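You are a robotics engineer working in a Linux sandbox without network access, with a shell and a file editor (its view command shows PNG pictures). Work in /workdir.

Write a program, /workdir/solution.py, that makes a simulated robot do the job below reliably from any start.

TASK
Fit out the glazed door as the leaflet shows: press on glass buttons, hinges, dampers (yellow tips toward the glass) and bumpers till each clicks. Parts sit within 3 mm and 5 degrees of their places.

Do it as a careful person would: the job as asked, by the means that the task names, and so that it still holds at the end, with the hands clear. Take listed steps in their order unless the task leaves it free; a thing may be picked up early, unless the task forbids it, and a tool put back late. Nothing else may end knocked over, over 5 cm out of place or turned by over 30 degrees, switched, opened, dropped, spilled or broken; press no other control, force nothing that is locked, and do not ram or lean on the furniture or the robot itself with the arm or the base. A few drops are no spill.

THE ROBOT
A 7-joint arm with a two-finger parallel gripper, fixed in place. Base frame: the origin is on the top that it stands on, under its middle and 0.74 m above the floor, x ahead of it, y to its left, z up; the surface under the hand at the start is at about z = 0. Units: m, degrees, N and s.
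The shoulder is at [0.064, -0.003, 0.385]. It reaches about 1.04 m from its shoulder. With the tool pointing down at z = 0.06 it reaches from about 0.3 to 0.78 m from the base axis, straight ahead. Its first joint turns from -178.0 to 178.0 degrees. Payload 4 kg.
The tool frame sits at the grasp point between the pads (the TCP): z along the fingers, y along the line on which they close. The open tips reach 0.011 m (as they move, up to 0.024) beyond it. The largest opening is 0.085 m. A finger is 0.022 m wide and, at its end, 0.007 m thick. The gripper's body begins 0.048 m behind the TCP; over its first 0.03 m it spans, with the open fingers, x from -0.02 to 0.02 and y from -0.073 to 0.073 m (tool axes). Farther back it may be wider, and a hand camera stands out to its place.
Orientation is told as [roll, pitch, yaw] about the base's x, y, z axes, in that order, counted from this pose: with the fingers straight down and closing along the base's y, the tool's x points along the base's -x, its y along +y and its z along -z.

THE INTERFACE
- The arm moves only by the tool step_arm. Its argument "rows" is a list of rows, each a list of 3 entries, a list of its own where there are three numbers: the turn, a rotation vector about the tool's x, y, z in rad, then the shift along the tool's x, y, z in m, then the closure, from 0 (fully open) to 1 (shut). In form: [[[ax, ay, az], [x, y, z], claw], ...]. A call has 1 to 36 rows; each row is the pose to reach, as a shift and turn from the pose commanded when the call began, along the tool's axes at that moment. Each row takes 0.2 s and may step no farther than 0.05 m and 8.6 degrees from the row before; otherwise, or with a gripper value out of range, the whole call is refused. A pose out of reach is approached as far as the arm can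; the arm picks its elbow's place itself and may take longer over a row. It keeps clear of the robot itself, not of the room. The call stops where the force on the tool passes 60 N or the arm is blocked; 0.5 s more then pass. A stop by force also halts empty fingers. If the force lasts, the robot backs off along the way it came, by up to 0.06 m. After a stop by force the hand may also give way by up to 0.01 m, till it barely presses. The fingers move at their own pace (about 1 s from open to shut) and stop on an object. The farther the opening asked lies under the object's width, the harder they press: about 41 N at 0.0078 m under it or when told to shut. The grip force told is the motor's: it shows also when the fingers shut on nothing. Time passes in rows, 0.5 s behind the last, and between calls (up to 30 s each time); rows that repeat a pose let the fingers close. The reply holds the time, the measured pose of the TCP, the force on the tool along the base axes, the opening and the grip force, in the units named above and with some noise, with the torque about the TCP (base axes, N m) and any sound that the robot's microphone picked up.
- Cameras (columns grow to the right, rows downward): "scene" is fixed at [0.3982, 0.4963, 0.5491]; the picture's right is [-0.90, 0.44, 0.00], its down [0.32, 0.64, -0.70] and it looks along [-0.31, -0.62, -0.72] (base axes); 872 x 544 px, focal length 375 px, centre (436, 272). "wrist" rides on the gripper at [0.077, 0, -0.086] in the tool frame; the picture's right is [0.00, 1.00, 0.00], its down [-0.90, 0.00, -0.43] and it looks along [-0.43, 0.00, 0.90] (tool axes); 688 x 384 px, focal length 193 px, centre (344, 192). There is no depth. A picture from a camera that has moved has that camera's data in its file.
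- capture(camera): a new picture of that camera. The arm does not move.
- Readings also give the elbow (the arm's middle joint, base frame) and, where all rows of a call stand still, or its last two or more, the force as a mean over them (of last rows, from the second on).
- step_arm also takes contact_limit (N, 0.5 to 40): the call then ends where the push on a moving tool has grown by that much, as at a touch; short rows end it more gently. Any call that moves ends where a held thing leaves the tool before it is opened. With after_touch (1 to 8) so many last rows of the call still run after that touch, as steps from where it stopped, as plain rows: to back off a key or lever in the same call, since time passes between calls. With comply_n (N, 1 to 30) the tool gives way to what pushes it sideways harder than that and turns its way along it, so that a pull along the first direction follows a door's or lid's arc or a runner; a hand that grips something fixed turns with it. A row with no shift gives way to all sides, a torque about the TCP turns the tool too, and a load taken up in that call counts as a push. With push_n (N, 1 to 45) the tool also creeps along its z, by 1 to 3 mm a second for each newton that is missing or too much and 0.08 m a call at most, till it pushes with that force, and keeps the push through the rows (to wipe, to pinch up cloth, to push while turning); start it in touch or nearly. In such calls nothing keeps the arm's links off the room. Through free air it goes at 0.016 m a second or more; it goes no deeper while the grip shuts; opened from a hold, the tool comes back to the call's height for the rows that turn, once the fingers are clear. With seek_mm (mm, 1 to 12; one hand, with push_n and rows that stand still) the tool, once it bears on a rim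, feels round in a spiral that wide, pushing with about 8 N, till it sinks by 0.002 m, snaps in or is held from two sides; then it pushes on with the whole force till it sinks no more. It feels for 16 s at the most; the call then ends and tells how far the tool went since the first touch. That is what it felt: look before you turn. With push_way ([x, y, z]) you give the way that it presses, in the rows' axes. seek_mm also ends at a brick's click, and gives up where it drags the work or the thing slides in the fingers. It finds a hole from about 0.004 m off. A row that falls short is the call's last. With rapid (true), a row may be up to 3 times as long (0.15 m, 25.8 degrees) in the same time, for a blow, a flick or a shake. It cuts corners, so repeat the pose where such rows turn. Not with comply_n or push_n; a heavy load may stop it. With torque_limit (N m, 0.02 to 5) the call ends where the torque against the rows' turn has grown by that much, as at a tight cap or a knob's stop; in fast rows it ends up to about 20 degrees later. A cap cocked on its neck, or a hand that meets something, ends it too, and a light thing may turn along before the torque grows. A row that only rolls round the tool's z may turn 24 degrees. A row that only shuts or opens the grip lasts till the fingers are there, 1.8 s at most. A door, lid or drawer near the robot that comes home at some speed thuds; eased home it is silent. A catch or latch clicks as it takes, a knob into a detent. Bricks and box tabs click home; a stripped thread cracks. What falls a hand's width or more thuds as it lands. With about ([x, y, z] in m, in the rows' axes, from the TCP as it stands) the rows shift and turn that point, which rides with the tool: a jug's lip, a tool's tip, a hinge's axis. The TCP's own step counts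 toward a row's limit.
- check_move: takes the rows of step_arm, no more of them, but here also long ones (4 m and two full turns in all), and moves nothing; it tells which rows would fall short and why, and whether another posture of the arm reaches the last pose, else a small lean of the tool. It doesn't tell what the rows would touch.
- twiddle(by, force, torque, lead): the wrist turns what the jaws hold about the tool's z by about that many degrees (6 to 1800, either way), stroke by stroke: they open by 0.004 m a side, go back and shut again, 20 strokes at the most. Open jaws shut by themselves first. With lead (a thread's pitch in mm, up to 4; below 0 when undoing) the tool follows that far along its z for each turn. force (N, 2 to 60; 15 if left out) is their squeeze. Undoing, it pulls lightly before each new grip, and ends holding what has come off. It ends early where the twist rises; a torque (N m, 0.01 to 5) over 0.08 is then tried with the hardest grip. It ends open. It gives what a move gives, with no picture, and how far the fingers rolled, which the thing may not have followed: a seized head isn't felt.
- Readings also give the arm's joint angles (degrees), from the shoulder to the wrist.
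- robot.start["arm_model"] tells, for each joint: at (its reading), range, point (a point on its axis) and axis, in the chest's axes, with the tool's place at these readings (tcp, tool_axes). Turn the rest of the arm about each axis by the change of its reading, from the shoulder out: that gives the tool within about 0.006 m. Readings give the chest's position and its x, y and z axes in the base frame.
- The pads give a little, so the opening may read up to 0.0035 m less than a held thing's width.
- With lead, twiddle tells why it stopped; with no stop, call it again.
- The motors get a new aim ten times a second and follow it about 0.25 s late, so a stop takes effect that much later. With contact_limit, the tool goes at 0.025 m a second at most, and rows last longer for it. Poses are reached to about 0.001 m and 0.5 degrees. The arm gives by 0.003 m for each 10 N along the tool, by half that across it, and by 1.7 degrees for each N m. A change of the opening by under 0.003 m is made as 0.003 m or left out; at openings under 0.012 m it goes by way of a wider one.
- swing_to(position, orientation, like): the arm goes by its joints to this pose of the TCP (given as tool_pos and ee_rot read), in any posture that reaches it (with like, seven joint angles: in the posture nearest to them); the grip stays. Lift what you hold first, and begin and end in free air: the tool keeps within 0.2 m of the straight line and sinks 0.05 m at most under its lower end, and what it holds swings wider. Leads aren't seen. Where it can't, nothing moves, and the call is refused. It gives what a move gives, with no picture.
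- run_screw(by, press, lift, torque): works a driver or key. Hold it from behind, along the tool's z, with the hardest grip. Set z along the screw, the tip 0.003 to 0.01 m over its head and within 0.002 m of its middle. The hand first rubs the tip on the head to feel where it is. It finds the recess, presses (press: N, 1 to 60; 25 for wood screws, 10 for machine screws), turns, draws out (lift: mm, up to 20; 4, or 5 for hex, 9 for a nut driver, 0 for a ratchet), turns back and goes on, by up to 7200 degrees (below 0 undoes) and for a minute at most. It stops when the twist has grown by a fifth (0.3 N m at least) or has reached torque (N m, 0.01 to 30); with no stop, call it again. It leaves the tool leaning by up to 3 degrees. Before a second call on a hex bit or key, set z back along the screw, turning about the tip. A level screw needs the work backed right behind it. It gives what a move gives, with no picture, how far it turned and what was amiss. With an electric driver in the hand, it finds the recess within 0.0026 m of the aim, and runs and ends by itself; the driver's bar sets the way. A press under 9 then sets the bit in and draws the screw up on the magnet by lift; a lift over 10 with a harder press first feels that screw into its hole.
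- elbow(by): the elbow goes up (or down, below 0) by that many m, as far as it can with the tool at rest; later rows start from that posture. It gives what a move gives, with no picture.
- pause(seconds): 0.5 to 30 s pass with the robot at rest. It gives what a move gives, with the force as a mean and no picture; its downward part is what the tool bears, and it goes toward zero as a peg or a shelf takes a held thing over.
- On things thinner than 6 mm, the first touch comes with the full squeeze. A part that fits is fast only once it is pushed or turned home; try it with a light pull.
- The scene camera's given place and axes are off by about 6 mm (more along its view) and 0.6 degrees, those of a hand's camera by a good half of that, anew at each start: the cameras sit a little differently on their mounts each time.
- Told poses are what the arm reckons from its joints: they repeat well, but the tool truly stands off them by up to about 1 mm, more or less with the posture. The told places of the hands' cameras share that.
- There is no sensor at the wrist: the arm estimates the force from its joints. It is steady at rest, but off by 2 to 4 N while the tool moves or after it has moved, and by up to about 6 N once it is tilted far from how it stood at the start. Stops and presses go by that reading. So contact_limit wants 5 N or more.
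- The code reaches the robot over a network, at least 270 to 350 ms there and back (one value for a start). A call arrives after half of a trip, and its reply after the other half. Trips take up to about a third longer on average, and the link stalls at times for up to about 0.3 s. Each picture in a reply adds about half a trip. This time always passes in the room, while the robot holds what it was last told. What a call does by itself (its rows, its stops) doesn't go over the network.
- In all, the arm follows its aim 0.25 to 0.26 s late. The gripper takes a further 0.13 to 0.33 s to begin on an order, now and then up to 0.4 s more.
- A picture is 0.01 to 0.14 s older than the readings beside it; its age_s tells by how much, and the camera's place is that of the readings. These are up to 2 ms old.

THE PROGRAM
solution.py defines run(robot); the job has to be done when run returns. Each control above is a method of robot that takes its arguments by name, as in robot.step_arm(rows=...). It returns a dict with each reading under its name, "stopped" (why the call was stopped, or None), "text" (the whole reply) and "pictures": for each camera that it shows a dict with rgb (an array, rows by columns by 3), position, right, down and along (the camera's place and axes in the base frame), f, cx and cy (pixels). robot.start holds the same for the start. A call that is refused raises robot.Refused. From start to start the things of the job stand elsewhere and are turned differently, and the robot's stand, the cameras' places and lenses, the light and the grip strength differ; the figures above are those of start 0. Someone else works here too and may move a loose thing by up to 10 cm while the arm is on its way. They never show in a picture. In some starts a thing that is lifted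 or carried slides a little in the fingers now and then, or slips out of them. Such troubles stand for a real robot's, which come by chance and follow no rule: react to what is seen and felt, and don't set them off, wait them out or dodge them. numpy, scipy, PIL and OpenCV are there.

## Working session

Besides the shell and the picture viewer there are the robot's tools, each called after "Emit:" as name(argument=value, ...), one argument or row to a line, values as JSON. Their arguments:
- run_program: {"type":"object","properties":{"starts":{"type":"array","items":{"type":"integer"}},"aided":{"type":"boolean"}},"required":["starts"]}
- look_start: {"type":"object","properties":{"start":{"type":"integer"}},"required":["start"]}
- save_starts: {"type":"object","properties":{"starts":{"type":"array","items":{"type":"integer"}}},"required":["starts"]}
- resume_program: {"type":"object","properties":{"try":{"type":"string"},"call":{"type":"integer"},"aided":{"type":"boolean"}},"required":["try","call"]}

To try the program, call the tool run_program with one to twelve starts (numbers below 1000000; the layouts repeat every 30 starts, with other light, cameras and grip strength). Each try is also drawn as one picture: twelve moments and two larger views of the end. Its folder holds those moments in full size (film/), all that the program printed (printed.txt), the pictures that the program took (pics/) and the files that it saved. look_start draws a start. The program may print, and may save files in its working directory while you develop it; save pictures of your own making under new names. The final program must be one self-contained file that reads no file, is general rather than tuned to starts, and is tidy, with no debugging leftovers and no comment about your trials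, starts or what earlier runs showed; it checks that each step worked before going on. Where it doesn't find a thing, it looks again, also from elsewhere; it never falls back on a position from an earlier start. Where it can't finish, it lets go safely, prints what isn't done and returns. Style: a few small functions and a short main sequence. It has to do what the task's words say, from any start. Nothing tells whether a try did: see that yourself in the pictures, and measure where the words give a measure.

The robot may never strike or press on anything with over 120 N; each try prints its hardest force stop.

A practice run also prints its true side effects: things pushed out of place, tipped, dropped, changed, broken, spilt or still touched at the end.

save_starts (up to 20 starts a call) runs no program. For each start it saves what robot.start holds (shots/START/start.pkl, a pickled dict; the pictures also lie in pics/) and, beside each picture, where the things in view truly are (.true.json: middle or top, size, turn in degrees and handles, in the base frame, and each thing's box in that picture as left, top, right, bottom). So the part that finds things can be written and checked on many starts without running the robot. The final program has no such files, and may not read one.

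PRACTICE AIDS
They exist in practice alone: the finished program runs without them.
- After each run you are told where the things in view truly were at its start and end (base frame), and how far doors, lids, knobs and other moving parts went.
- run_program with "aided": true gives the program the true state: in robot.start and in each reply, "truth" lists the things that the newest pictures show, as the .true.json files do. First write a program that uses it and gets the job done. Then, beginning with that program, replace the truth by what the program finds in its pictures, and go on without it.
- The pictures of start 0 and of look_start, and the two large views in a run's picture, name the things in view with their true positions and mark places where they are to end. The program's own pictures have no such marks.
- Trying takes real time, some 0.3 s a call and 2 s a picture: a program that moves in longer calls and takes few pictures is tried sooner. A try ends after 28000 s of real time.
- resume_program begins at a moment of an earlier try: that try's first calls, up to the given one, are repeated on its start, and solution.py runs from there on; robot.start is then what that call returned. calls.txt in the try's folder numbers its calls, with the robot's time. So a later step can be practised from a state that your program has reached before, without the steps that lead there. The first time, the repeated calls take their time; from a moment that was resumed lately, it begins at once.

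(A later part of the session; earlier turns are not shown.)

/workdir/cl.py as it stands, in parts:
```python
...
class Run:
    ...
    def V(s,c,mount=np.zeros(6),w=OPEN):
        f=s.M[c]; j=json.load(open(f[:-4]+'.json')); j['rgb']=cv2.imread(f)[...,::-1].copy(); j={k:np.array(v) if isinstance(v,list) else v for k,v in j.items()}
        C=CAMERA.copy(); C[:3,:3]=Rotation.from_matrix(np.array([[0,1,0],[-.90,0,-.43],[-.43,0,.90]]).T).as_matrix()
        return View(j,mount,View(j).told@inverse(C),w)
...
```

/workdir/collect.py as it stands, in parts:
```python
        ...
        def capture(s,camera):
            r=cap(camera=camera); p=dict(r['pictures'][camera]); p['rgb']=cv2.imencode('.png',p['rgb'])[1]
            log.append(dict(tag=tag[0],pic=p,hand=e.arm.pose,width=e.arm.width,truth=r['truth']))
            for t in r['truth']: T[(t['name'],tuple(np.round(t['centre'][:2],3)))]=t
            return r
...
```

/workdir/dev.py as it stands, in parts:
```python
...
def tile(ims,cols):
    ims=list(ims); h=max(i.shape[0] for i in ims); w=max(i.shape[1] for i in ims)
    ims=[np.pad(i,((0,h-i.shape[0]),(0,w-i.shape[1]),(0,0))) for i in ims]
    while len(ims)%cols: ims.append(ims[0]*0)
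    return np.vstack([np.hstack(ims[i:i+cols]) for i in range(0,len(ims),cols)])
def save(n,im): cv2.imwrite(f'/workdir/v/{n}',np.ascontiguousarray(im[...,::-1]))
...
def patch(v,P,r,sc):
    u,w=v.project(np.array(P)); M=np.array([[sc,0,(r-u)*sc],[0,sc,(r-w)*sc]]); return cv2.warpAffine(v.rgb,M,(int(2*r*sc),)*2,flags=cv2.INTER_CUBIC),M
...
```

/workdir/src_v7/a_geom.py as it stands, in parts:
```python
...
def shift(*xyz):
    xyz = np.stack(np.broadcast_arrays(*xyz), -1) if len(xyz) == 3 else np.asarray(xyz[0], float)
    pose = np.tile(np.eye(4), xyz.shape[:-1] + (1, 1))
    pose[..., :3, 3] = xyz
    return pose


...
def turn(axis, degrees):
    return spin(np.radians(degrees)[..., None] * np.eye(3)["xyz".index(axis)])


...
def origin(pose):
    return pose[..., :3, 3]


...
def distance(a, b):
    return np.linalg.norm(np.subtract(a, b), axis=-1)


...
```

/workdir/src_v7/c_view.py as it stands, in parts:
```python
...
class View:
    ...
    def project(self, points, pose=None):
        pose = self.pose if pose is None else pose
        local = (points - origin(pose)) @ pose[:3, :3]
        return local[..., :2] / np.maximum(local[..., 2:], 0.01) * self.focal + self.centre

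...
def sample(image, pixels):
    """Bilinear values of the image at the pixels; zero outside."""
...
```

Emit:
run_program(
  starts=[107,100,105,88,104,106],
)

```text
start 107: the program ran to its end; ended at 1630 s after 794 calls; force stops 0; side effects: none; picture: runs/058_start107/film.png
truly, at the start (base frame, m): glass button middle [0.635, -0.156, 0.01], turned -115.0 degrees; glass button middle [0.348, -0.16, 0.01], turned -22.0 degrees; glass button middle [0.413, -0.05, 0.008], turned 30.0 degrees; glass button middle [0.425, -0.268, 0.01], turned -133.0 degrees; cup hinge middle [0.105, 0.433, 0.014], turned -143.0 degrees; cup hinge middle [0.011, 0.292, 0.023], turned -48.0 degrees; clip-on damper middle [0.064, 0.364, 0.018], turned 77.0 degrees; clip-on damper middle [-0.089, 0.464, 0.01], turned 148.0 degrees; door bumper middle [0.535, 0.028, 0.007], turned -13.0 degrees; door bumper middle [0.615, -0.007, 0.007], turned 16.0 degrees; peg block middle [0.502, -0.099, 0.009], turned -45.0 degrees
truly, at the end (base frame, m): glass button middle [0.392, 0.054, 0.034], turned -11.0 degrees; glass button middle [0.194, 0.252, 0.034], turned 70.0 degrees; glass button middle [0.257, 0.315, 0.034], turned 49.0 degrees; glass button middle [0.455, 0.118, 0.034], turned -41.0 degrees; cup hinge middle [0.138, 0.16, 0.037], turned -45.0 degrees; cup hinge middle [0.301, -0.002, 0.037], turned -45.0 degrees; clip-on damper middle [0.291, -0.012, 0.054], turned -45.0 degrees; clip-on damper middle [0.128, 0.151, 0.054], turned -45.0 degrees; door bumper middle [0.289, 0.39, 0.034], turned 137.0 degrees; door bumper middle [0.53, 0.15, 0.034], turned 80.0 degrees; glazed door middle [0.325, 0.185, 0.025], turned -45.0 degrees;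 leaflet middle [0.558, 0.372, 0.133], turned -48.0 degrees; peg block middle [0.502, -0.099, 0.009], turned -45.0 degrees; hinge board middle [0.016, 0.348, 0.012], turned -48.0 degrees
Trying again with a glass button: the glass button is no longer where it was.

start 100: the program ran to its end; ended at 1702 s after 794 calls; force stops 0; side effects: none; picture: runs/058_start100/film.png
truly, at the start (base frame, m): glass button middle [0.285, -0.221, 0.01], turned 124.0 degrees; glass button middle [0.514, -0.252, 0.01], turned -139.0 degrees; glass button middle [0.602, -0.152, 0.01], turned -129.0 degrees; glass button middle [0.416, -0.21, 0.01], turned 60.0 degrees; cup hinge middle [0.209, 0.453, 0.011], turned 151.0 degrees; cup hinge middle [-0.038, 0.515, 0.011], turned -166.0 degrees; clip-on damper middle [0.005, 0.338, 0.018], turned -17.0 degrees; clip-on damper middle [0.098, 0.325, 0.018], turned -33.0 degrees; door bumper middle [0.596, 0.039, 0.007], turned -23.0 degrees; door bumper middle [0.263, -0.167, 0.007], turned -123.0 degrees; glazed door middle [0.325, 0.184, 0.025], turned -45.0 degrees; leaflet middle [0.49, 0.429, 0.133], turned -47.0 degrees; peg block middle [0.526, -0.089, 0.009], turned -51.0 degrees
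truly, at the end (base frame, m): glass button middle [0.259, 0.315, 0.034], turned -131.0 degrees; glass button middle [0.457, 0.117, 0.034], turned -128.0 degrees; glass button middle [0.195, 0.251, 0.034], turned -155.0 degrees; glass button middle [0.393, 0.053, 0.034], turned 93.0 degrees; cup hinge middle [0.139, 0.16, 0.037], turned -45.0 degrees; cup hinge middle [0.302, -0.003, 0.037], turned -45.0 degrees; clip-on damper middle [0.292, -0.012, 0.054], turned -45.0 degrees; clip-on damper middle [0.13, 0.15, 0.054], turned -45.0 degrees; door bumper middle [0.291, 0.389, 0.034], turned -19.0 degrees; door bumper middle [0.531, 0.148, 0.034], turned -118.0 degrees; glazed door middle [0.326, 0.184, 0.025], turned -45.0 degrees; leaflet middle [0.49, 0.429, 0.133], turned -47.0 degrees; hinge board middle [0.034, 0.344, 0.012], turned -49.0 degrees; peg block middle [0.526, -0.089, 0.009], turned -51.0 degrees

start 105: the program ran to its end; ended at 1506 s after 743 calls; force stops 0; side effects: none; picture: runs/058_start105/film.png
truly, at the start (base frame, m): glass button middle [0.514, -0.483, 0.01], turned 154.0 degrees; glass button middle [0.363, -0.639, 0.01], turned -22.0 degrees; glass button middle [0.396, -0.522, 0.01], turned -147.0 degrees; glass button middle [0.051, -0.478, 0.01], turned 148.0 degrees; cup hinge middle [0.191, 0.274, 0.011], turned 16.0 degrees; cup hinge middle [0.297, 0.064, 0.02], turned -13.0 degrees; clip-on damper middle [0.46, 0.204, 0.01], turned -26.0 degrees; clip-on damper middle [0.435, 0.138, 0.01], turned -120.0 degrees; leaflet middle [0.593, -0.134, 0.133], turned -89.0 degrees; glazed door middle [0.31, -0.2, 0.025], turned -90.0 degrees
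truly, at the end (base frame, m): glass button middle [0.264, -0.34, 0.034], turned -162.0 degrees; glass button middle [0.354, -0.34, 0.034], turned 23.0 degrees; glass button middle [0.354, -0.06, 0.034], turned -46.0 degrees; glass button middle [0.264, -0.06, 0.034], turned -120.0 degrees; cup hinge middle [0.16, -0.315, 0.037], turned -90.0 degrees; cup hinge middle [0.16, -0.085, 0.037], turned -90.0 degrees; clip-on damper middle [0.146, -0.315, 0.054], turned -90.0 degrees; clip-on damper middle [0.147, -0.085, 0.054], turned -90.0 degrees; door bumper middle [0.429, -0.37, 0.034], turned -125.0 degrees; door bumper middle [0.429, -0.03, 0.034], turned -149.0 degrees; glazed door middle [0.309, -0.2, 0.025], turned -90.0 degrees; leaflet middle [0.593, -0.134, 0.133], turned -89.0 degrees; peg block middle [0.235, -0.525, 0.009], turned -90.0 degrees; hinge board middle [0.235, 0.135, 0.012], turned -90.0 degrees
Trying again with a bumper: the part has left the fingers.

start 88: the program ran to its end; ended at 1935 s after 913 calls; force stops 0; side effects: none; picture: runs/058_start88/film.png
truly, at the start (base frame, m): glass button middle [0.034, -0.426, 0.01], turned 153.0 degrees; glass button middle [0.157, -0.679, 0.01], turned 11.0 degrees; glass button middle [0.024, -0.521, 0.01], turned -66.0 degrees; glass button middle [0.274, -0.498, 0.01], turned 177.0 degrees; cup hinge middle [0.194, 0.226, 0.011], turned -102.0 degrees; cup hinge middle [0.194, 0.046, 0.023], turned -90.0 degrees; clip-on damper middle [0.358, 0.139, 0.015], turned -57.0 degrees; clip-on damper middle [0.327, 0.016, 0.018], turned 49.0 degrees; door bumper middle [0.357, -0.552, 0.007], turned 169.0 degrees; door bumper middle [0.315, -0.588, 0.007], turned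 -143.0 degrees; peg block middle [0.161, -0.578, 0.009], turned -91.0 degrees; glazed door middle [0.31, -0.25, 0.025], turned -90.0 degrees
truly, at the end (base frame, m): glass button middle [0.356, -0.389, 0.034], turned 170.0 degrees; glass button middle [0.266, -0.39, 0.034], turned 79.0 degrees; glass button middle [0.264, -0.11, 0.034], turned 100.0 degrees; glass button middle [0.354, -0.109, 0.034], turned -35.0 degrees; cup hinge middle [0.162, -0.366, 0.037], turned -89.0 degrees; cup hinge middle [0.16, -0.136, 0.037], turned -90.0 degrees; clip-on damper middle [0.148, -0.366, 0.054], turned -90.0 degrees; clip-on damper middle [0.147, -0.136, 0.054], turned -90.0 degrees; door bumper middle [0.431, -0.419, 0.034], turned -125.0 degrees; door bumper middle [0.429, -0.079, 0.034], turned 86.0 degrees; glazed door middle [0.31, -0.25, 0.025], turned -90.0 degrees; leaflet middle [0.593, -0.216, 0.133], turned -89.0 degrees; hinge board middle [0.235, 0.085, 0.012], turned -90.0 degrees; peg block middle [0.161, -0.578, 0.009], turned -91.0 degrees

start 104: the program ran to its end; ended at 1386 s after 711 calls; force stops 0; side effects: none; picture: runs/058_start104/film.png
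truly, at the start (base frame, m): glass button middle [0.1, -0.34, 0.01], turned -25.0 degrees; glass button middle [0.473, -0.512, 0.01], turned -3.0 degrees; glass button middle [0.161, -0.424, 0.01], turned 90.0 degrees; glass button middle [0.378, -0.557, 0.01], turned 76.0 degrees; cup hinge middle [0.23, 0.313, 0.011], turned -68.0 degrees; cup hinge middle [0.459, 0.279, 0.011], turned -87.0 degrees; clip-on damper middle [0.502, 0.088, 0.01], turned 130.0 degrees; clip-on damper middle [0.335, 0.091, 0.01], turned 73.0 degrees; door bumper middle [0.459, -0.406, 0.007], turned -149.0 degrees; door bumper middle [0.09, -0.442, 0.007], turned 36.0 degrees; peg block middle [0.285, -0.475, 0.009], turned -90.0 degrees; glazed door middle [0.36, -0.15, 0.025], turned -90.0 degrees; leaflet middle [0.652, -0.169, 0.133], turned -90.0 degrees
truly, at the end (base frame, m): glass button middle [0.315, -0.29, 0.034], turned -7.0 degrees; glass button middle [0.405, -0.29, 0.034], turned -33.0 degrees; glass button middle [0.315, -0.01, 0.034], turned 178.0 degrees; glass button middle [0.405, -0.01, 0.034], turned -180.0 degrees; cup hinge middle [0.211, -0.035, 0.037], turned -90.0 degrees; cup hinge middle [0.211, -0.265, 0.037], turned -89.0 degrees; clip-on damper middle [0.198, -0.035, 0.054], turned -90.0 degrees; clip-on damper middle [0.197, -0.265, 0.054], turned -90.0 degrees; door bumper middle [0.48, 0.02, 0.034], turned -98.0 degrees; door bumper middle [0.48, -0.32, 0.034], turned 134.0 degrees; glazed door middle [0.36, -0.15, 0.025], turned -90.0 degrees; leaflet middle [0.652, -0.169, 0.133], turned -90.0 degrees; peg block middle [0.285, -0.475, 0.009], turned -90.0 degrees; hinge board middle [0.285, 0.185, 0.012], turned -90.0 degrees

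start 106: the program ran to its end; ended at 1581 s after 768 calls; force stops 0; side effects: none; picture: runs/058_start106/film.png
truly, at the start (base frame, m): glass button middle [0.148, -0.47, 0.01], turned -178.0 degrees; glass button middle [0.449, -0.507, 0.01], turned 17.0 degrees; glass button middle [0.075, -0.453, 0.01], turned 91.0 degrees; glass button middle [0.123, -0.326, 0.01], turned 134.0 degrees; cup hinge middle [0.188, 0.383, 0.011], turned -37.0 degrees; cup hinge middle [0.23, 0.18, 0.023], turned -87.0 degrees; clip-on damper middle [0.422, 0.345, 0.01], turned -20.0 degrees; clip-on damper middle [0.334, 0.213, 0.018], turned -173.0 degrees; glazed door middle [0.36, -0.1, 0.025], turned -90.0 degrees; leaflet middle [0.662, -0.097, 0.133], turned -92.0 degrees; hinge board middle [0.269, 0.221, 0.012], turned -87.0 degrees
truly, at the end (base frame, m): glass button middle [0.315, 0.041, 0.034], turned 120.0 degrees; glass button middle [0.315, -0.239, 0.034], turned 90.0 degrees; glass button middle [0.405, 0.041, 0.034], turned -91.0 degrees; glass button middle [0.405, -0.239, 0.034], turned 147.0 degrees; cup hinge middle [0.211, 0.016, 0.037], turned -90.0 degrees; cup hinge middle [0.211, -0.214, 0.037], turned -90.0 degrees; clip-on damper middle [0.197, -0.214, 0.054], turned -90.0 degrees; clip-on damper middle [0.197, 0.016, 0.054], turned -90.0 degrees; door bumper middle [0.48, -0.269, 0.034], turned -134.0 degrees; door bumper middle [0.48, 0.071, 0.034], turned -163.0 degrees; glazed door middle [0.36, -0.099, 0.025], turned -90.0 degrees; leaflet middle [0.662, -0.097, 0.133], turned -92.0 degrees; hinge board middle [0.269, 0.221, 0.012], turned -87.0 degrees; peg block middle [0.277, -0.441, 0.009], turned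 -83.0 degrees
```

```bash
cd /workdir && cat src/*.py | diff - solution.py && echo same && ls runs/058_start107 && ls runs/058_start107/film | head -20 && tail -5 runs/058_start107/printed.txt && for d in runs/058_*; do echo $d $(grep -c . $d/calls.txt); done; sed -n 1,3p runs/058_start107/calls.txt | cut -c1-200
```

```text
same
calls.txt
film
film.png
pics
printed.txt
solution.py
00_0s.png
01_52s.png
02_89s.png
03_158s.png
04_247s.png
05_396s.png
06_550s.png
07_813s.png
08_953s.png
09_1192s.png
10_1392s.png
11_1630s.png
Trying again with a glass button: the glass button is no longer where it was.
runs/058_start100 794
runs/058_start104 711
runs/058_start105 743
runs/058_start106 768
runs/058_start107 794
runs/058_start88 913
1 6.5 s swing_to
2 8.2 s step_arm
3 8.5 s capture
```

View /workdir/runs/058_start107/film.png

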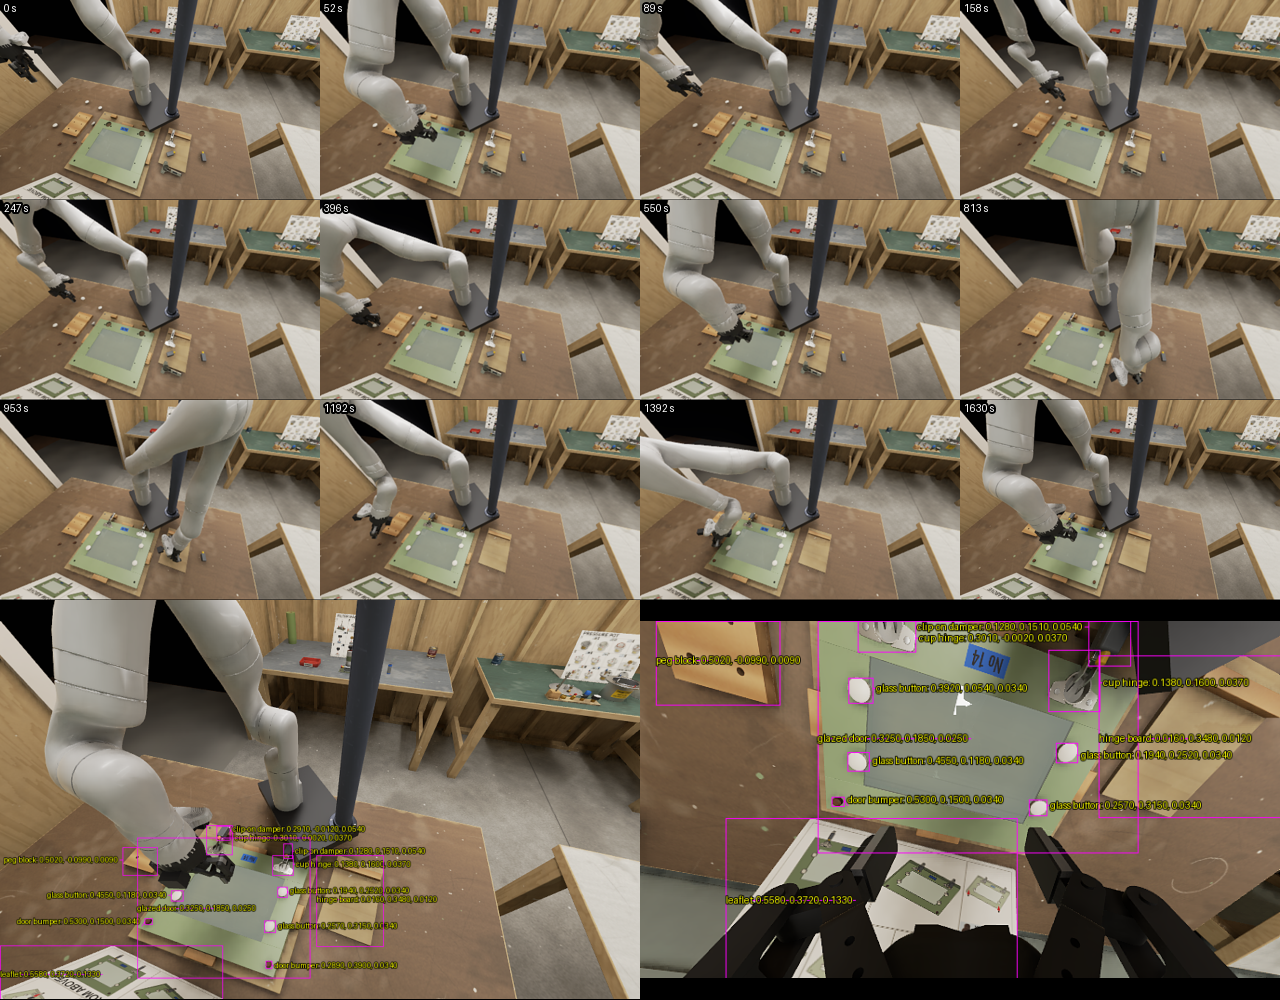

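```bash
cd /workdir && cat > chk.py <<'EOF'
import numpy as np,sys
S={'b':[(x,y,.034) for x in(.14,-.14) for y in(.045,-.045)],'h':[(x,-.149,.037) for x in(.115,-.115)],'d':[(x,-.1625,.054) for x in(.115,-.115)],'u':[(x,.12,.034) for x in(.17,-.17)]}
def chk(name,door,text):
    x,y,a=door; c,s=np.cos(np.radians(a)),np.sin(np.radians(a)); worst=0; used=set(); yaw=0
    for k,item in zip('bbbbhhdduu',text.split(';')):
        v=list(map(float,item.split())); p=np.array([c*(v[0]/1e3-x)+s*(v[1]/1e3-y),-s*(v[0]/1e3-x)+c*(v[1]/1e3-y),v[2]/1e3])
        d=np.linalg.norm(np.array(S[k])-p,axis=1); used.add((k,d.argmin())); worst=max(worst,d.min())
        if k in 'hd': yaw=max(yaw,abs(v[3]-a))
    print(name,'seats',len(used),'worst mm',round(worst*1e3,1),'worst yaw',yaw)
if __name__=='__main__':
    chk(107,(.325,.185,-45),'392 54 34;194 252 34;257 315 34;455 118 34;138 160 37 -45;301 -2 37 -45;291 -12 54 -45;128 151 54 -45;289 390 34;530 150 34')
    chk(100,(.326,.184,-45),'259 315 34;457 117 34;195 251 34;393 53 34;139 160 37 -45;302 -3 37 -45;292 -12 54 -45;130 150 54 -45;291 389 34;531 148 34')
    chk(105,(.309,-.2,-90),'264 -340 34;354 -340 34;354 -60 34;264 -60 34;160 -315 37 -90;160 -85 37 -90;146 -315 54 -90;147 -85 54 -90;429 -370 34;429 -30 34')
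    chk(88,(.31,-.25,-90),'356 -389 34;266 -390 34;264 -110 34;354 -109 34;162 -366 37 -89;160 -136 37 -90;148 -366 54 -90;147 -136 54 -90;431 -419 34;429 -79 34')
    chk(104,(.36,-.15,-90),'315 -290 34;405 -290 34;315 -10 34;405 -10 34;211 -35 37 -90;211 -265 37 -89;198 -35 54 -90;197 -265 54 -90;480 20 34;480 -320 34')
    chk(106,(.36,-.099,-90),'315 41 34;315 -239 34;405 41 34;405 -239 34;211 16 37 -90;211 -214 37 -90;197 -214 54 -90;197 16 54 -90;480 -269 34;480 71 34')
EOF
python chk.py
```

```text
107 seats 10 worst mm 1.2 worst yaw 0
100 seats 10 worst mm 0.6 worst yaw 0
105 seats 10 worst mm 0.5 worst yaw 0
88 seats 10 worst mm 1.4 worst yaw 1.0
104 seats 10 worst mm 0.5 worst yaw 1.0
106 seats 10 worst mm 0.5 worst yaw 0
```

Emit:
run_program(
  starts=[84,85,86,87,89,98],
)

```text
start 84: the program ran to its end; ended at 1381 s after 686 calls; force stops 0; side effects: none; picture: runs/059_start84/film.png
truly, at the start (base frame, m): glass button middle [0.108, -0.476, 0.01], turned 117.0 degrees; glass button middle [0.361, -0.484, 0.01], turned 134.0 degrees; glass button middle [0.462, -0.529, 0.01], turned 121.0 degrees; glass button middle [0.225, -0.484, 0.01], turned -150.0 degrees; cup hinge middle [0.329, 0.269, 0.011], turned -153.0 degrees; cup hinge middle [0.318, 0.013, 0.013], turned 129.0 degrees; clip-on damper middle [0.374, 0.162, 0.018], turned -159.0 degrees; clip-on damper middle [0.466, 0.044, 0.01], turned 77.0 degrees; door bumper middle [0.317, -0.478, 0.007], turned -65.0 degrees; door bumper middle [0.449, -0.58, 0.007], turned -116.0 degrees; leaflet middle [0.648, -0.186, 0.133], turned -87.0 degrees; glazed door middle [0.36, -0.25, 0.025], turned -90.0 degrees
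truly, at the end (base frame, m): glass button middle [0.405, -0.391, 0.034], turned 120.0 degrees; glass button middle [0.403, -0.111, 0.034], turned -154.0 degrees; glass button middle [0.315, -0.391, 0.034], turned 169.0 degrees; glass button middle [0.313, -0.111, 0.034], turned -87.0 degrees; cup hinge middle [0.21, -0.137, 0.037], turned -90.0 degrees; cup hinge middle [0.211, -0.367, 0.037], turned -90.0 degrees; clip-on damper middle [0.198, -0.367, 0.054], turned -90.0 degrees; clip-on damper middle [0.196, -0.137, 0.054], turned -90.0 degrees; door bumper middle [0.48, -0.42, 0.034], turned 83.0 degrees; door bumper middle [0.478, -0.08, 0.034], turned -123.0 degrees; glazed door middle [0.359, -0.251, 0.025], turned -90.0 degrees; leaflet middle [0.648, -0.186, 0.133], turned -87.0 degrees; peg block middle [0.285, -0.575, 0.009], turned -90.0 degrees; hinge board middle [0.285, 0.085, 0.012], turned -90.0 degrees
Trying again with a hinge: the part has left the fingers.

start 85: the program ran to its end; ended at 1463 s after 732 calls; force stops 0; side effects: none; picture: runs/059_start85/film.png
truly, at the start (base frame, m): glass button middle [0.365, -0.347, 0.01], turned -7.0 degrees; glass button middle [0.355, -0.554, 0.01], turned -84.0 degrees; glass button middle [0.066, -0.286, 0.01], turned 5.0 degrees; glass button middle [0.157, -0.514, 0.01], turned -71.0 degrees; cup hinge middle [0.385, 0.387, 0.011], turned 43.0 degrees; cup hinge middle [0.248, 0.177, 0.023], turned -90.0 degrees; clip-on damper middle [0.113, 0.336, 0.01], turned 103.0 degrees; clip-on damper middle [0.512, 0.147, 0.01], turned 139.0 degrees; door bumper middle [0.437, -0.366, 0.007], turned -156.0 degrees; door bumper middle [0.059, -0.336, 0.007], turned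 22.0 degrees; hinge board middle [0.289, 0.216, 0.012], turned -90.0 degrees; glazed door middle [0.36, -0.1, 0.025], turned -90.0 degrees; leaflet middle [0.664, -0.126, 0.133], turned -90.0 degrees
truly, at the end (base frame, m): glass button middle [0.315, 0.04, 0.034], turned 79.0 degrees; glass button middle [0.315, -0.24, 0.034], turned -94.0 degrees; glass button middle [0.405, 0.04, 0.034], turned 93.0 degrees; glass button middle [0.405, -0.24, 0.034], turned 6.0 degrees; cup hinge middle [0.211, 0.016, 0.037], turned -90.0 degrees; cup hinge middle [0.211, -0.215, 0.037], turned -90.0 degrees; clip-on damper middle [0.197, 0.016, 0.054], turned -90.0 degrees; clip-on damper middle [0.197, -0.215, 0.054], turned -91.0 degrees; door bumper middle [0.48, 0.07, 0.034], turned -20.0 degrees; door bumper middle [0.479, -0.27, 0.034], turned -158.0 degrees; glazed door middle [0.36, -0.1, 0.025], turned -90.0 degrees; leaflet middle [0.664, -0.126, 0.133], turned -90.0 degrees; hinge board middle [0.289, 0.216, 0.012], turned -90.0 degrees; peg block middle [0.285, -0.425, 0.009], turned -90.0 degrees
Trying again with a glass button: the fingers did not get hold of the glass button.

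start 86: the program ran to its end; ended at 1500 s after 746 calls; force stops 0; side effects: none; picture: runs/059_start86/film.png
truly, at the start (base frame, m): glass button middle [0.38, -0.139, 0.01], turned 168.0 degrees; glass button middle [0.063, -0.173, 0.01], turned -22.0 degrees; glass button middle [0.357, -0.348, 0.01], turned 143.0 degrees; glass button middle [0.491, -0.162, 0.01], turned 47.0 degrees; cup hinge middle [0.173, 0.548, 0.011], turned 96.0 degrees; cup hinge middle [0.252, 0.371, 0.023], turned -88.0 degrees; clip-on damper middle [0.351, 0.501, 0.014], turned -44.0 degrees; clip-on damper middle [0.377, 0.561, 0.01], turned 101.0 degrees; door bumper middle [0.269, -0.145, 0.007], turned 63.0 degrees; door bumper middle [0.376, -0.267, 0.006], turned 21.0 degrees; glazed door middle [0.36, 0.1, 0.025], turned -90.0 degrees; leaflet middle [0.659, 0.08, 0.133], turned -87.0 degrees
truly, at the end (base frame, m): glass button middle [0.314, -0.04, 0.034], turned -117.0 degrees; glass button middle [0.315, 0.24, 0.034], turned 110.0 degrees; glass button middle [0.404, -0.04, 0.034], turned 144.0 degrees; glass button middle [0.405, 0.24, 0.034], turned 59.0 degrees; cup hinge middle [0.211, 0.215, 0.037], turned -90.0 degrees; cup hinge middle [0.211, -0.015, 0.037], turned -90.0 degrees; clip-on damper middle [0.197, 0.215, 0.054], turned -90.0 degrees; clip-on damper middle [0.197, -0.016, 0.054], turned -90.0 degrees; door bumper middle [0.479, -0.07, 0.034], turned 110.0 degrees; door bumper middle [0.48, 0.27, 0.034], turned 85.0 degrees; glazed door middle [0.36, 0.1, 0.025], turned -90.0 degrees; leaflet middle [0.659, 0.08, 0.133], turned -87.0 degrees; peg block middle [0.285, -0.225, 0.009], turned -90.0 degrees; hinge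 board middle [0.292, 0.411, 0.012], turned -89.0 degrees

start 87: the program ran to its end; ended at 1574 s after 760 calls; force stops 0; side effects: none; picture: runs/059_start87/film.png
truly, at the start (base frame, m): glass button middle [0.061, -0.422, 0.01], turned 146.0 degrees; glass button middle [0.466, -0.508, 0.01], turned 128.0 degrees; glass button middle [0.146, -0.468, 0.01], turned -45.0 degrees; glass button middle [0.361, -0.338, 0.01], turned -162.0 degrees; cup hinge middle [0.231, 0.313, 0.019], turned -91.0 degrees; cup hinge middle [0.224, 0.202, 0.023], turned -77.0 degrees; clip-on damper middle [0.363, 0.292, 0.014], turned 163.0 degrees; clip-on damper middle [0.332, 0.203, 0.018], turned -16.0 degrees; door bumper middle [0.45, -0.357, 0.007], turned -150.0 degrees; door bumper middle [0.212, -0.363, 0.006], turned 23.0 degrees; peg block middle [0.285, -0.425, 0.009], turned -90.0 degrees; glazed door middle [0.36, -0.1, 0.025], turned -90.0 degrees
truly, at the end (base frame, m): glass button middle [0.315, 0.04, 0.034], turned -109.0 degrees; glass button middle [0.405, -0.24, 0.034], turned 98.0 degrees; glass button middle [0.315, -0.24, 0.034], turned 34.0 degrees; glass button middle [0.405, 0.04, 0.034], turned -56.0 degrees; cup hinge middle [0.211, 0.015, 0.037], turned -90.0 degrees; cup hinge middle [0.211, -0.216, 0.037], turned -90.0 degrees; clip-on damper middle [0.197, 0.014, 0.054], turned -90.0 degrees; clip-on damper middle [0.197, -0.216, 0.054], turned -90.0 degrees; door bumper middle [0.48, -0.27, 0.034], turned -74.0 degrees; door bumper middle [0.48, 0.07, 0.034], turned -104.0 degrees; glazed door middle [0.36, -0.1, 0.025], turned -90.0 degrees; leaflet middle [0.67, -0.139, 0.133], turned -90.0 degrees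; peg block middle [0.285, -0.425, 0.009], turned -90.0 degrees; hinge board middle [0.255, 0.25, 0.012], turned -77.0 degrees

start 89: the program ran to its end; ended at 1387 s after 742 calls; force stops 0; side effects: none; picture: runs/059_start89/film.png
truly, at the start (base frame, m): glass button middle [0.317, -0.673, 0.01], turned -168.0 degrees; glass button middle [0.453, -0.553, 0.01], turned 52.0 degrees; glass button middle [0.134, -0.631, 0.01], turned 9.0 degrees; glass button middle [0.155, -0.479, 0.01], turned 25.0 degrees; cup hinge middle [0.528, 0.055, 0.011], turned 56.0 degrees; cup hinge middle [0.31, 0.01, 0.017], turned -49.0 degrees; clip-on damper middle [0.334, 0.228, 0.01], turned -122.0 degrees; clip-on damper middle [0.435, 0.172, 0.01], turned 165.0 degrees; door bumper middle [0.289, -0.745, 0.007], turned -20.0 degrees; door bumper middle [0.421, -0.472, 0.006], turned -49.0 degrees; peg block middle [0.285, -0.575, 0.009], turned -90.0 degrees
truly, at the end (base frame, m): glass button middle [0.315, -0.39, 0.034], turned 163.0 degrees; glass button middle [0.405, -0.11, 0.034], turned 109.0 degrees; glass button middle [0.405, -0.39, 0.034], turned 13.0 degrees; glass button middle [0.315, -0.11, 0.034], turned 83.0 degrees; cup hinge middle [0.211, -0.365, 0.037], turned -90.0 degrees; cup hinge middle [0.211, -0.135, 0.037], turned -90.0 degrees; clip-on damper middle [0.197, -0.135, 0.054], turned -91.0 degrees; clip-on damper middle [0.197, -0.365, 0.054], turned -90.0 degrees; door bumper middle [0.48, -0.42, 0.034], turned 109.0 degrees; door bumper middle [0.48, -0.08, 0.034], turned 59.0 degrees; glazed door middle [0.36, -0.25, 0.025], turned -90.0 degrees; leaflet middle [0.637, -0.334, 0.133], turned -90.0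 degrees; peg block middle [0.285, -0.575, 0.009], turned -90.0 degrees; hinge board middle [0.283, 0.076, 0.012], turned -90.0 degrees

start 98: the program ran to its end; ended at 1902 s after 900 calls; force stops 0; side effects: none; picture: runs/059_start98/film.png
truly, at the start (base frame, m): glass button middle [0.645, -0.012, 0.01], turned 13.0 degrees; glass button middle [0.484, -0.252, 0.01], turned -39.0 degrees; glass button middle [0.447, -0.356, 0.01], turned 29.0 degrees; glass button middle [0.55, -0.091, 0.01], turned 141.0 degrees; cup hinge middle [0.264, 0.473, 0.011], turned -135.0 degrees; cup hinge middle [0.021, 0.46, 0.011], turned -121.0 degrees; clip-on damper middle [0.07, 0.304, 0.018], turned 110.0 degrees; clip-on damper middle [0.238, 0.282, 0.01], turned -31.0 degrees; door bumper middle [0.649, -0.229, 0.007], turned 180.0 degrees; door bumper middle [0.419, -0.219, 0.007], turned 30.0 degrees; leaflet middle [0.642, 0.295, 0.133], turned -43.0 degrees; glazed door middle [0.396, 0.113, 0.025], turned -45.0 degrees; peg block middle [0.573, -0.17, 0.009], turned -45.0 degrees
truly, at the end (base frame, m): glass button middle [0.329, 0.244, 0.034], turned 15.0 degrees; glass button middle [0.527, 0.046, 0.034], turned 19.0 degrees; glass button middle [0.463, -0.018, 0.034], turned 29.0 degrees; glass button middle [0.265, 0.18, 0.034], turned -125.0 degrees; cup hinge middle [0.209, 0.089, 0.037], turned -45.0 degrees; cup hinge middle [0.372, -0.074, 0.037], turned -45.0 degrees; clip-on damper middle [0.2, 0.079, 0.054], turned -45.0 degrees; door bumper middle [0.601, 0.077, 0.034], turned -141.0 degrees; door bumper middle [0.361, 0.318, 0.034], turned 56.0 degrees; glazed door middle [0.396, 0.113, 0.025], turned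 -45.0 degrees; leaflet middle [0.642, 0.295, 0.133], turned -43.0 degrees; peg block middle [0.573, -0.17, 0.009], turned -45.0 degrees; hinge board middle [0.106, 0.297, 0.012], turned -45.0 degrees
Trying again with a damper: the part has left the fingers.
Trying again with a damper: the part has left the fingers.
Trying again with a damper: the damper is no longer where it was.
```

```bash
cd /workdir && python - <<'EOF'
from chk import *
chk(84,(.359,-.251,-90),'405 -391 34;403 -111 34;315 -391 34;313 -111 34;210 -137 37 -90;211 -367 37 -90;198 -367 54 -90;196 -137 54 -90;480 -420 34;478 -80 34')
chk(85,(.36,-.1,-90),'315 40 34;315 -240 34;405 40 34;405 -240 34;211 16 37 -90;211 -215 37 -90;197 16 54 -90;197 -215 54 -91;480 70 34;479 -270 34')
chk(86,(.36,.1,-90),'314 -40 34;315 240 34;404 -40 34;405 240 34;211 215 37 -90;211 -15 37 -90;197 215 54 -90;197 -16 54 -90;479 -70 34;480 270 34')
chk(87,(.36,-.1,-90),'315 40 34;405 -240 34;315 -240 34;405 40 34;211 15 37 -90;211 -216 37 -90;197 14 54 -90;197 -216 54 -90;480 -270 34;480 70 34')
chk(89,(.36,-.25,-90),'315 -390 34;405 -110 34;405 -390 34;315 -110 34;211 -365 37 -90;211 -135 37 -90;197 -135 54 -91;197 -365 54 -90;480 -420 34;480 -80 34')
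chk('98 (one damper listed)',(.396,.113,-45),'329 244 34;527 46 34;463 -18 34;265 180 34;209 89 37 -45;372 -74 37 -45;200 79 54 -45;200 79 54 -45;601 77 34;361 318 34')
EOF
cat cl.py; ls runs/059_start98/film; ls runs/059_start98/pics | tail -8
```

```text
84 seats 10 worst mm 1.8 worst yaw 0
85 seats 10 worst mm 1.1 worst yaw 1.0
86 seats 10 worst mm 1.1 worst yaw 0
87 seats 10 worst mm 1.1 worst yaw 0
89 seats 10 worst mm 0.5 worst yaw 1.0
98 (one damper listed) seats 9 worst mm 0.6 worst yaw 0
from dev import *
class Run:
    def __init__(s,name):
        d=f'/workdir/runs/{name}/'
        fs=sorted(glob.glob(d+'pics/*_wrist.png'),key=lambda f:int(os.path.basename(f).split('_')[0]))[1:]
        s.calls=[l.split() for l in open(d+'calls.txt')]
        s.M=dict(zip([int(l[0]) for l in s.calls if l[3]=='capture'],fs))
    def V(s,c,mount=np.zeros(6),w=OPEN):
        f=s.M[c]; j=json.load(open(f[:-4]+'.json')); j['rgb']=cv2.imread(f)[...,::-1].copy(); j={k:np.array(v) if isinstance(v,list) else v for k,v in j.items()}
        C=CAMERA.copy(); C[:3,:3]=Rotation.from_matrix(np.array([[0,1,0],[-.90,0,-.43],[-.43,0,.90]]).T).as_matrix()
        return View(j,mount,View(j).told@inverse(C),w)
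    def show(s,t0,t1):
        out=[]; run=''
        for n,t,_,k in s.calls:
            if t0<float(t)<t1:
                if k=='capture':
                    v=s.V(int(n)); out.append(f"{run} [{n} {float(t):.0f}s {(origin(v.hand)*1e3).round().astype(int).tolist()}]"); run=''
                else: run+='w' if k=='swing_to' else '.'
        print('\n'.join(' '.join(out[i:i+4]) for i in range(0,len(out),4)))
if __name__=='__main__': Run(sys.argv[1]).show(float(sys.argv[2]),float(sys.argv[3]))
00_0s.png
01_52s.png
02_104s.png
03_171s.png
04_292s.png
05_454s.png
06_626s.png
07_820s.png
08_1013s.png
09_1263s.png
10_1558s.png
11_1902s.png
948_wrist.json
948_wrist.png
950_wrist.json
950_wrist.png
952_wrist.json
952_wrist.png
966_wrist.json
966_wrist.png
```

View /workdir/runs/059_start98/film.png

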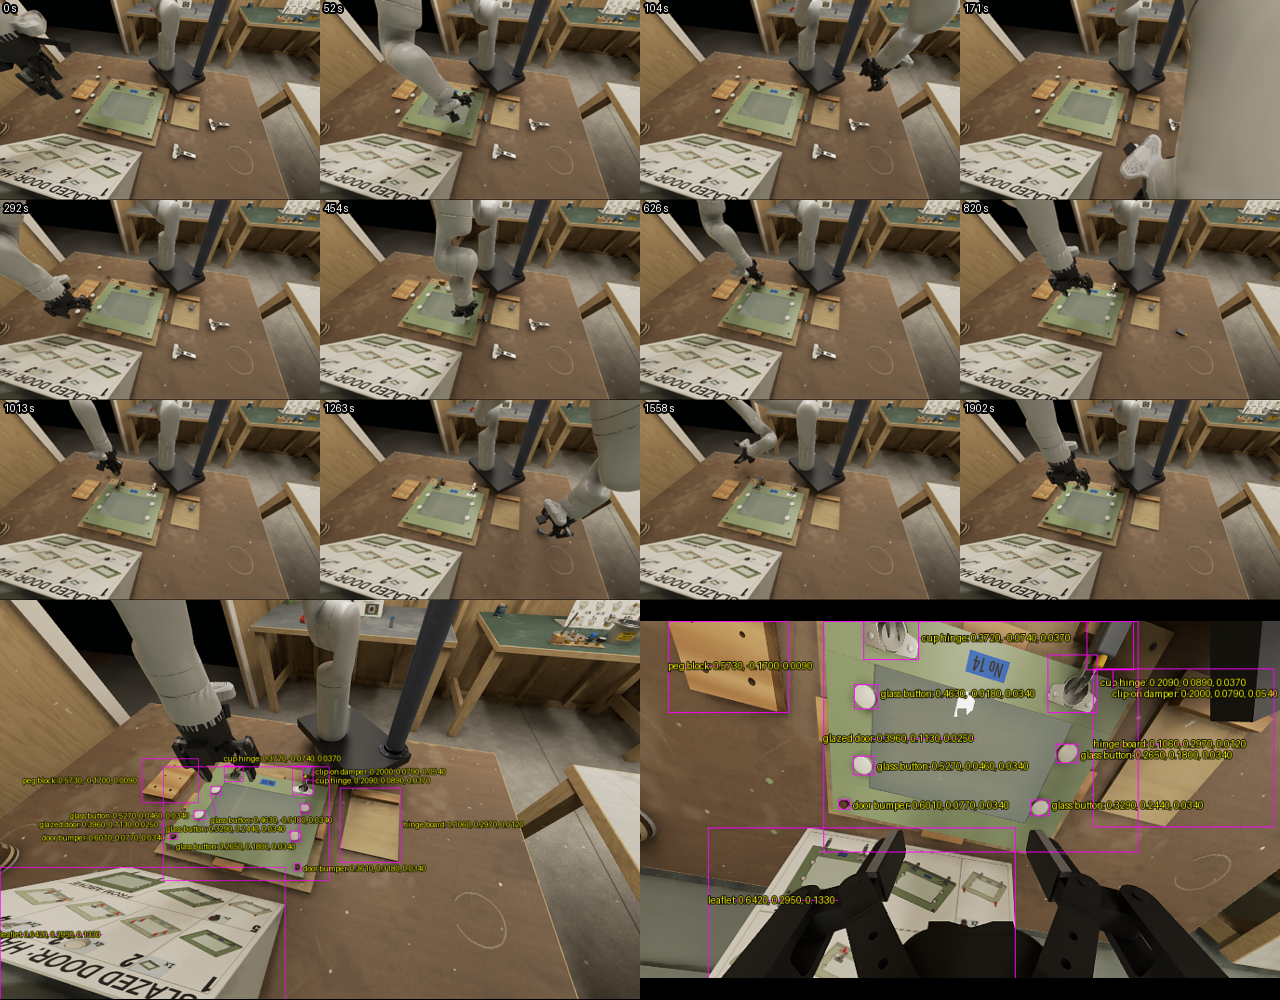

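```bash
cd /workdir && cat > t5.py <<'EOF'
from cl import *
R=Run('059_start98'); door=shift(.396,.113,.034)@turn('z',-45); seat=door@shift(.115,-.1175-.0503,.018)
T={int(l[0]):float(l[1]) for l in R.calls}; ims=[]
for c in sorted(R.M):
    if T[c]<1000: continue
    v=R.V(c); p=origin(seat); u=v.project(p)
    if 25<u[0]<663 and 25<u[1]<359 and sample(v.free,u)>.9 and distance(p,origin(v.pose))<.36:
        im,_=patch(v,p,45,3); cv2.putText(im,f'{c} {T[c]:.0f}s',(3,14),0,.5,(255,255,0),1); ims.append(im)
print(len(ims)); save('a.png',tile(ims[-16:],4))
EOF
OMP_NUM_THREADS=1 python t5.py; tail -3 runs/059_start98/calls.txt
```

```text
3
898 1900.1 s step_arm
899 1901.5 s step_arm
900 1901.9 s capture
```

View /workdir/v/a.png

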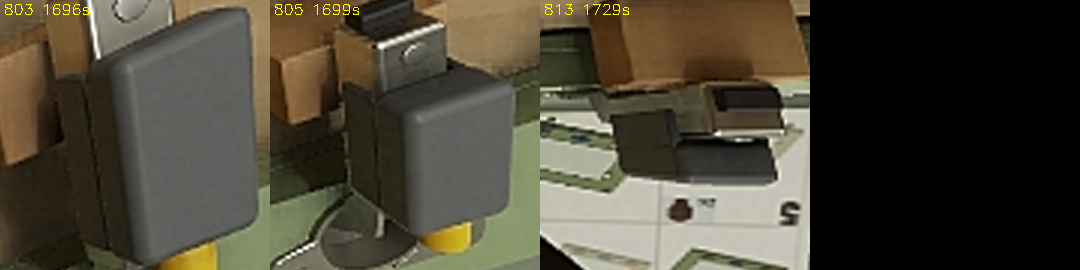

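```bash
cd /workdir && cp solution.py final_v7.py && md5sum final_v7.py && OMP_NUM_THREADS=1 python cl.py 059_start98 1380 1902 && cat > solution.py <<'EOF'
def run(robot):
    robot.step_arm(rows=[[[0, 0, 0], [0.02 * k, 0, -0.008 * k], 0] for k in range(1, 6)])
    robot.capture(camera="wrist")
EOF
```

```text
60f09e23003e7780b926e5032c8063ad  final_v7.py
ww. [646 1388s [-92, 358, 65]] . [648 1390s [13, 418, 64]] . [650 1393s [-77, 453, 65]] w. [653 1399s [-30, 370, 131]]
w. [656 1403s [-86, 427, 131]] w. [659 1408s [-143, 305, 82]] . [661 1410s [-42, 362, 52]] . [663 1413s [-130, 397, 62]]
.www. [669 1428s [-150, 386, 51]] .......wwww.........www.. [695 1475s [406, 131, 185]] ww. [699 1484s [698, -158, 62]] . [701 1487s [579, -179, 62]]
. [703 1489s [652, -242, 62]] .ww. [708 1519s [654, -228, 47]] .......wwwwww.......wwwww.. [736 1572s [407, 130, 185]] w. [739 1580s [548, -360, 67]]
. [741 1582s [444, -301, 68]] . [743 1585s [459, -395, 68]] .ww. [748 1598s [481, -395, 47]] .......wwwww........wwwwww.. [777 1653s [407, 131, 185]]
w. [780 1659s [671, 126, 90]] . [782 1662s [553, 148, 90]] . [784 1665s [598, 62, 88]] w.........w.. [798 1687s [407, 131, 185]]
w. [801 1694s [497, -254, 63]] . [803 1696s [456, -141, 62]] . [805 1699s [406, -223, 62]] .wwwww. [813 1729s [396, -233, 40]]
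.......www.......wwwwwwww.. [841 1789s [406, 130, 185]] w. [844 1796s [492, -303, 70]] . [846 1799s [388, -242, 70]] . [848 1802s [402, -338, 70]]
.w. [852 1808s [411, -325, 52]] .......ww..........ww.. [876 1863s [407, 131, 184]] wwww. [882 1873s [354, 403, 90]] . [884 1876s [277, 311, 90]]
. [886 1878s [372, 308, 89]] w.........w.. [900 1902s [406, 131, 185]]
```

Emit:
resume_program(
  try="059_start98",
  call=900,
)

```text
start 98: the program ran to its end; ended at 1905 s after 2 calls; force stops 0; side effects: none; picture: runs/060_start98/film.png
truly, at the start (base frame, m): glass button middle [0.645, -0.012, 0.01], turned 13.0 degrees; glass button middle [0.484, -0.252, 0.01], turned -39.0 degrees; glass button middle [0.447, -0.356, 0.01], turned 29.0 degrees; glass button middle [0.55, -0.091, 0.01], turned 141.0 degrees; cup hinge middle [0.264, 0.473, 0.011], turned -135.0 degrees; cup hinge middle [0.021, 0.46, 0.011], turned -121.0 degrees; clip-on damper middle [0.07, 0.304, 0.018], turned 110.0 degrees; clip-on damper middle [0.238, 0.282, 0.01], turned -31.0 degrees; door bumper middle [0.649, -0.229, 0.007], turned 180.0 degrees; door bumper middle [0.419, -0.219, 0.007], turned 30.0 degrees; leaflet middle [0.642, 0.295, 0.133], turned -43.0 degrees; glazed door middle [0.396, 0.113, 0.025], turned -45.0 degrees; peg block middle [0.573, -0.17, 0.009], turned -45.0 degrees
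truly, at the end (base frame, m): glass button middle [0.329, 0.244, 0.034], turned 15.0 degrees; glass button middle [0.527, 0.046, 0.034], turned 19.0 degrees; glass button middle [0.463, -0.018, 0.034], turned 29.0 degrees; glass button middle [0.265, 0.18, 0.034], turned -125.0 degrees; cup hinge middle [0.209, 0.089, 0.037], turned -45.0 degrees; cup hinge middle [0.372, -0.074, 0.037], turned -45.0 degrees; clip-on damper middle [0.2, 0.079, 0.054], turned -45.0 degrees; clip-on damper middle [0.362, -0.083, 0.054], turned -45.0 degrees; door bumper middle [0.601, 0.077, 0.034], turned -141.0 degrees; door bumper middle [0.361, 0.318, 0.034], turned 56.0 degrees; glazed door middle [0.396, 0.113, 0.025], turned -45.0 degrees; peg block middle [0.573, -0.17, 0.009], turned -45.0 degrees; leaflet middle [0.642, 0.295, 0.133], turned -43.0 degrees; hinge board middle [0.106, 0.297, 0.012], turned -45.0 degrees
```

```bash
cd /workdir && cp final_v7.py solution.py && md5sum solution.py runs/059_start98/solution.py
```

```text
60f09e23003e7780b926e5032c8063ad  solution.py
60f09e23003e7780b926e5032c8063ad  runs/059_start98/solution.py
```

```bash
cd /workdir && python - <<'EOF'
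from chk import *
chk(98,(.396,.113,-45),'329 244 34;527 46 34;463 -18 34;265 180 34;209 89 37 -45;372 -74 37 -45;200 79 54 -45;362 -83 54 -45;601 77 34;361 318 34')
EOF
md5sum solution.py runs/05[89]_*/solution.py | cut -c1-32 | sort | uniq -c
python -c "import importlib.util as u; s=u.spec_from_file_location('s','solution.py'); m=u.module_from_spec(s); s.loader.exec_module(m); print(callable(m.run))"
grep -nE "open\(|pickle|truth|TODO|debug" solution.py; grep -n "print(" solution.py; grep -H . runs/05[89]_*/printed.txt
```

```text
98 seats 10 worst mm 0.6 worst yaw 0
     13 60f09e23003e7780b926e5032c8063ad
True
997:                print(f"Looking again: {trouble}.")
1548:            print(f"Trying again with a {kind.name}: {trouble}.")
1562:        print(f"Stopped: {trouble}. Not fitted: {', '.join(kind.name for kind, _ in SEATS[len(bench.done):])}.")
runs/058_start105/printed.txt:Trying again with a bumper: the part has left the fingers.
runs/058_start107/printed.txt:Trying again with a glass button: the glass button is no longer where it was.
runs/059_start84/printed.txt:Trying again with a hinge: the part has left the fingers.
runs/059_start85/printed.txt:Trying again with a glass button: the fingers did not get hold of the glass button.
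runs/059_start98/printed.txt:Trying again with a damper: the part has left the fingers.
runs/059_start98/printed.txt:Trying again with a damper: the part has left the fingers.
runs/059_start98/printed.txt:Trying again with a damper: the damper is no longer where it was.
```

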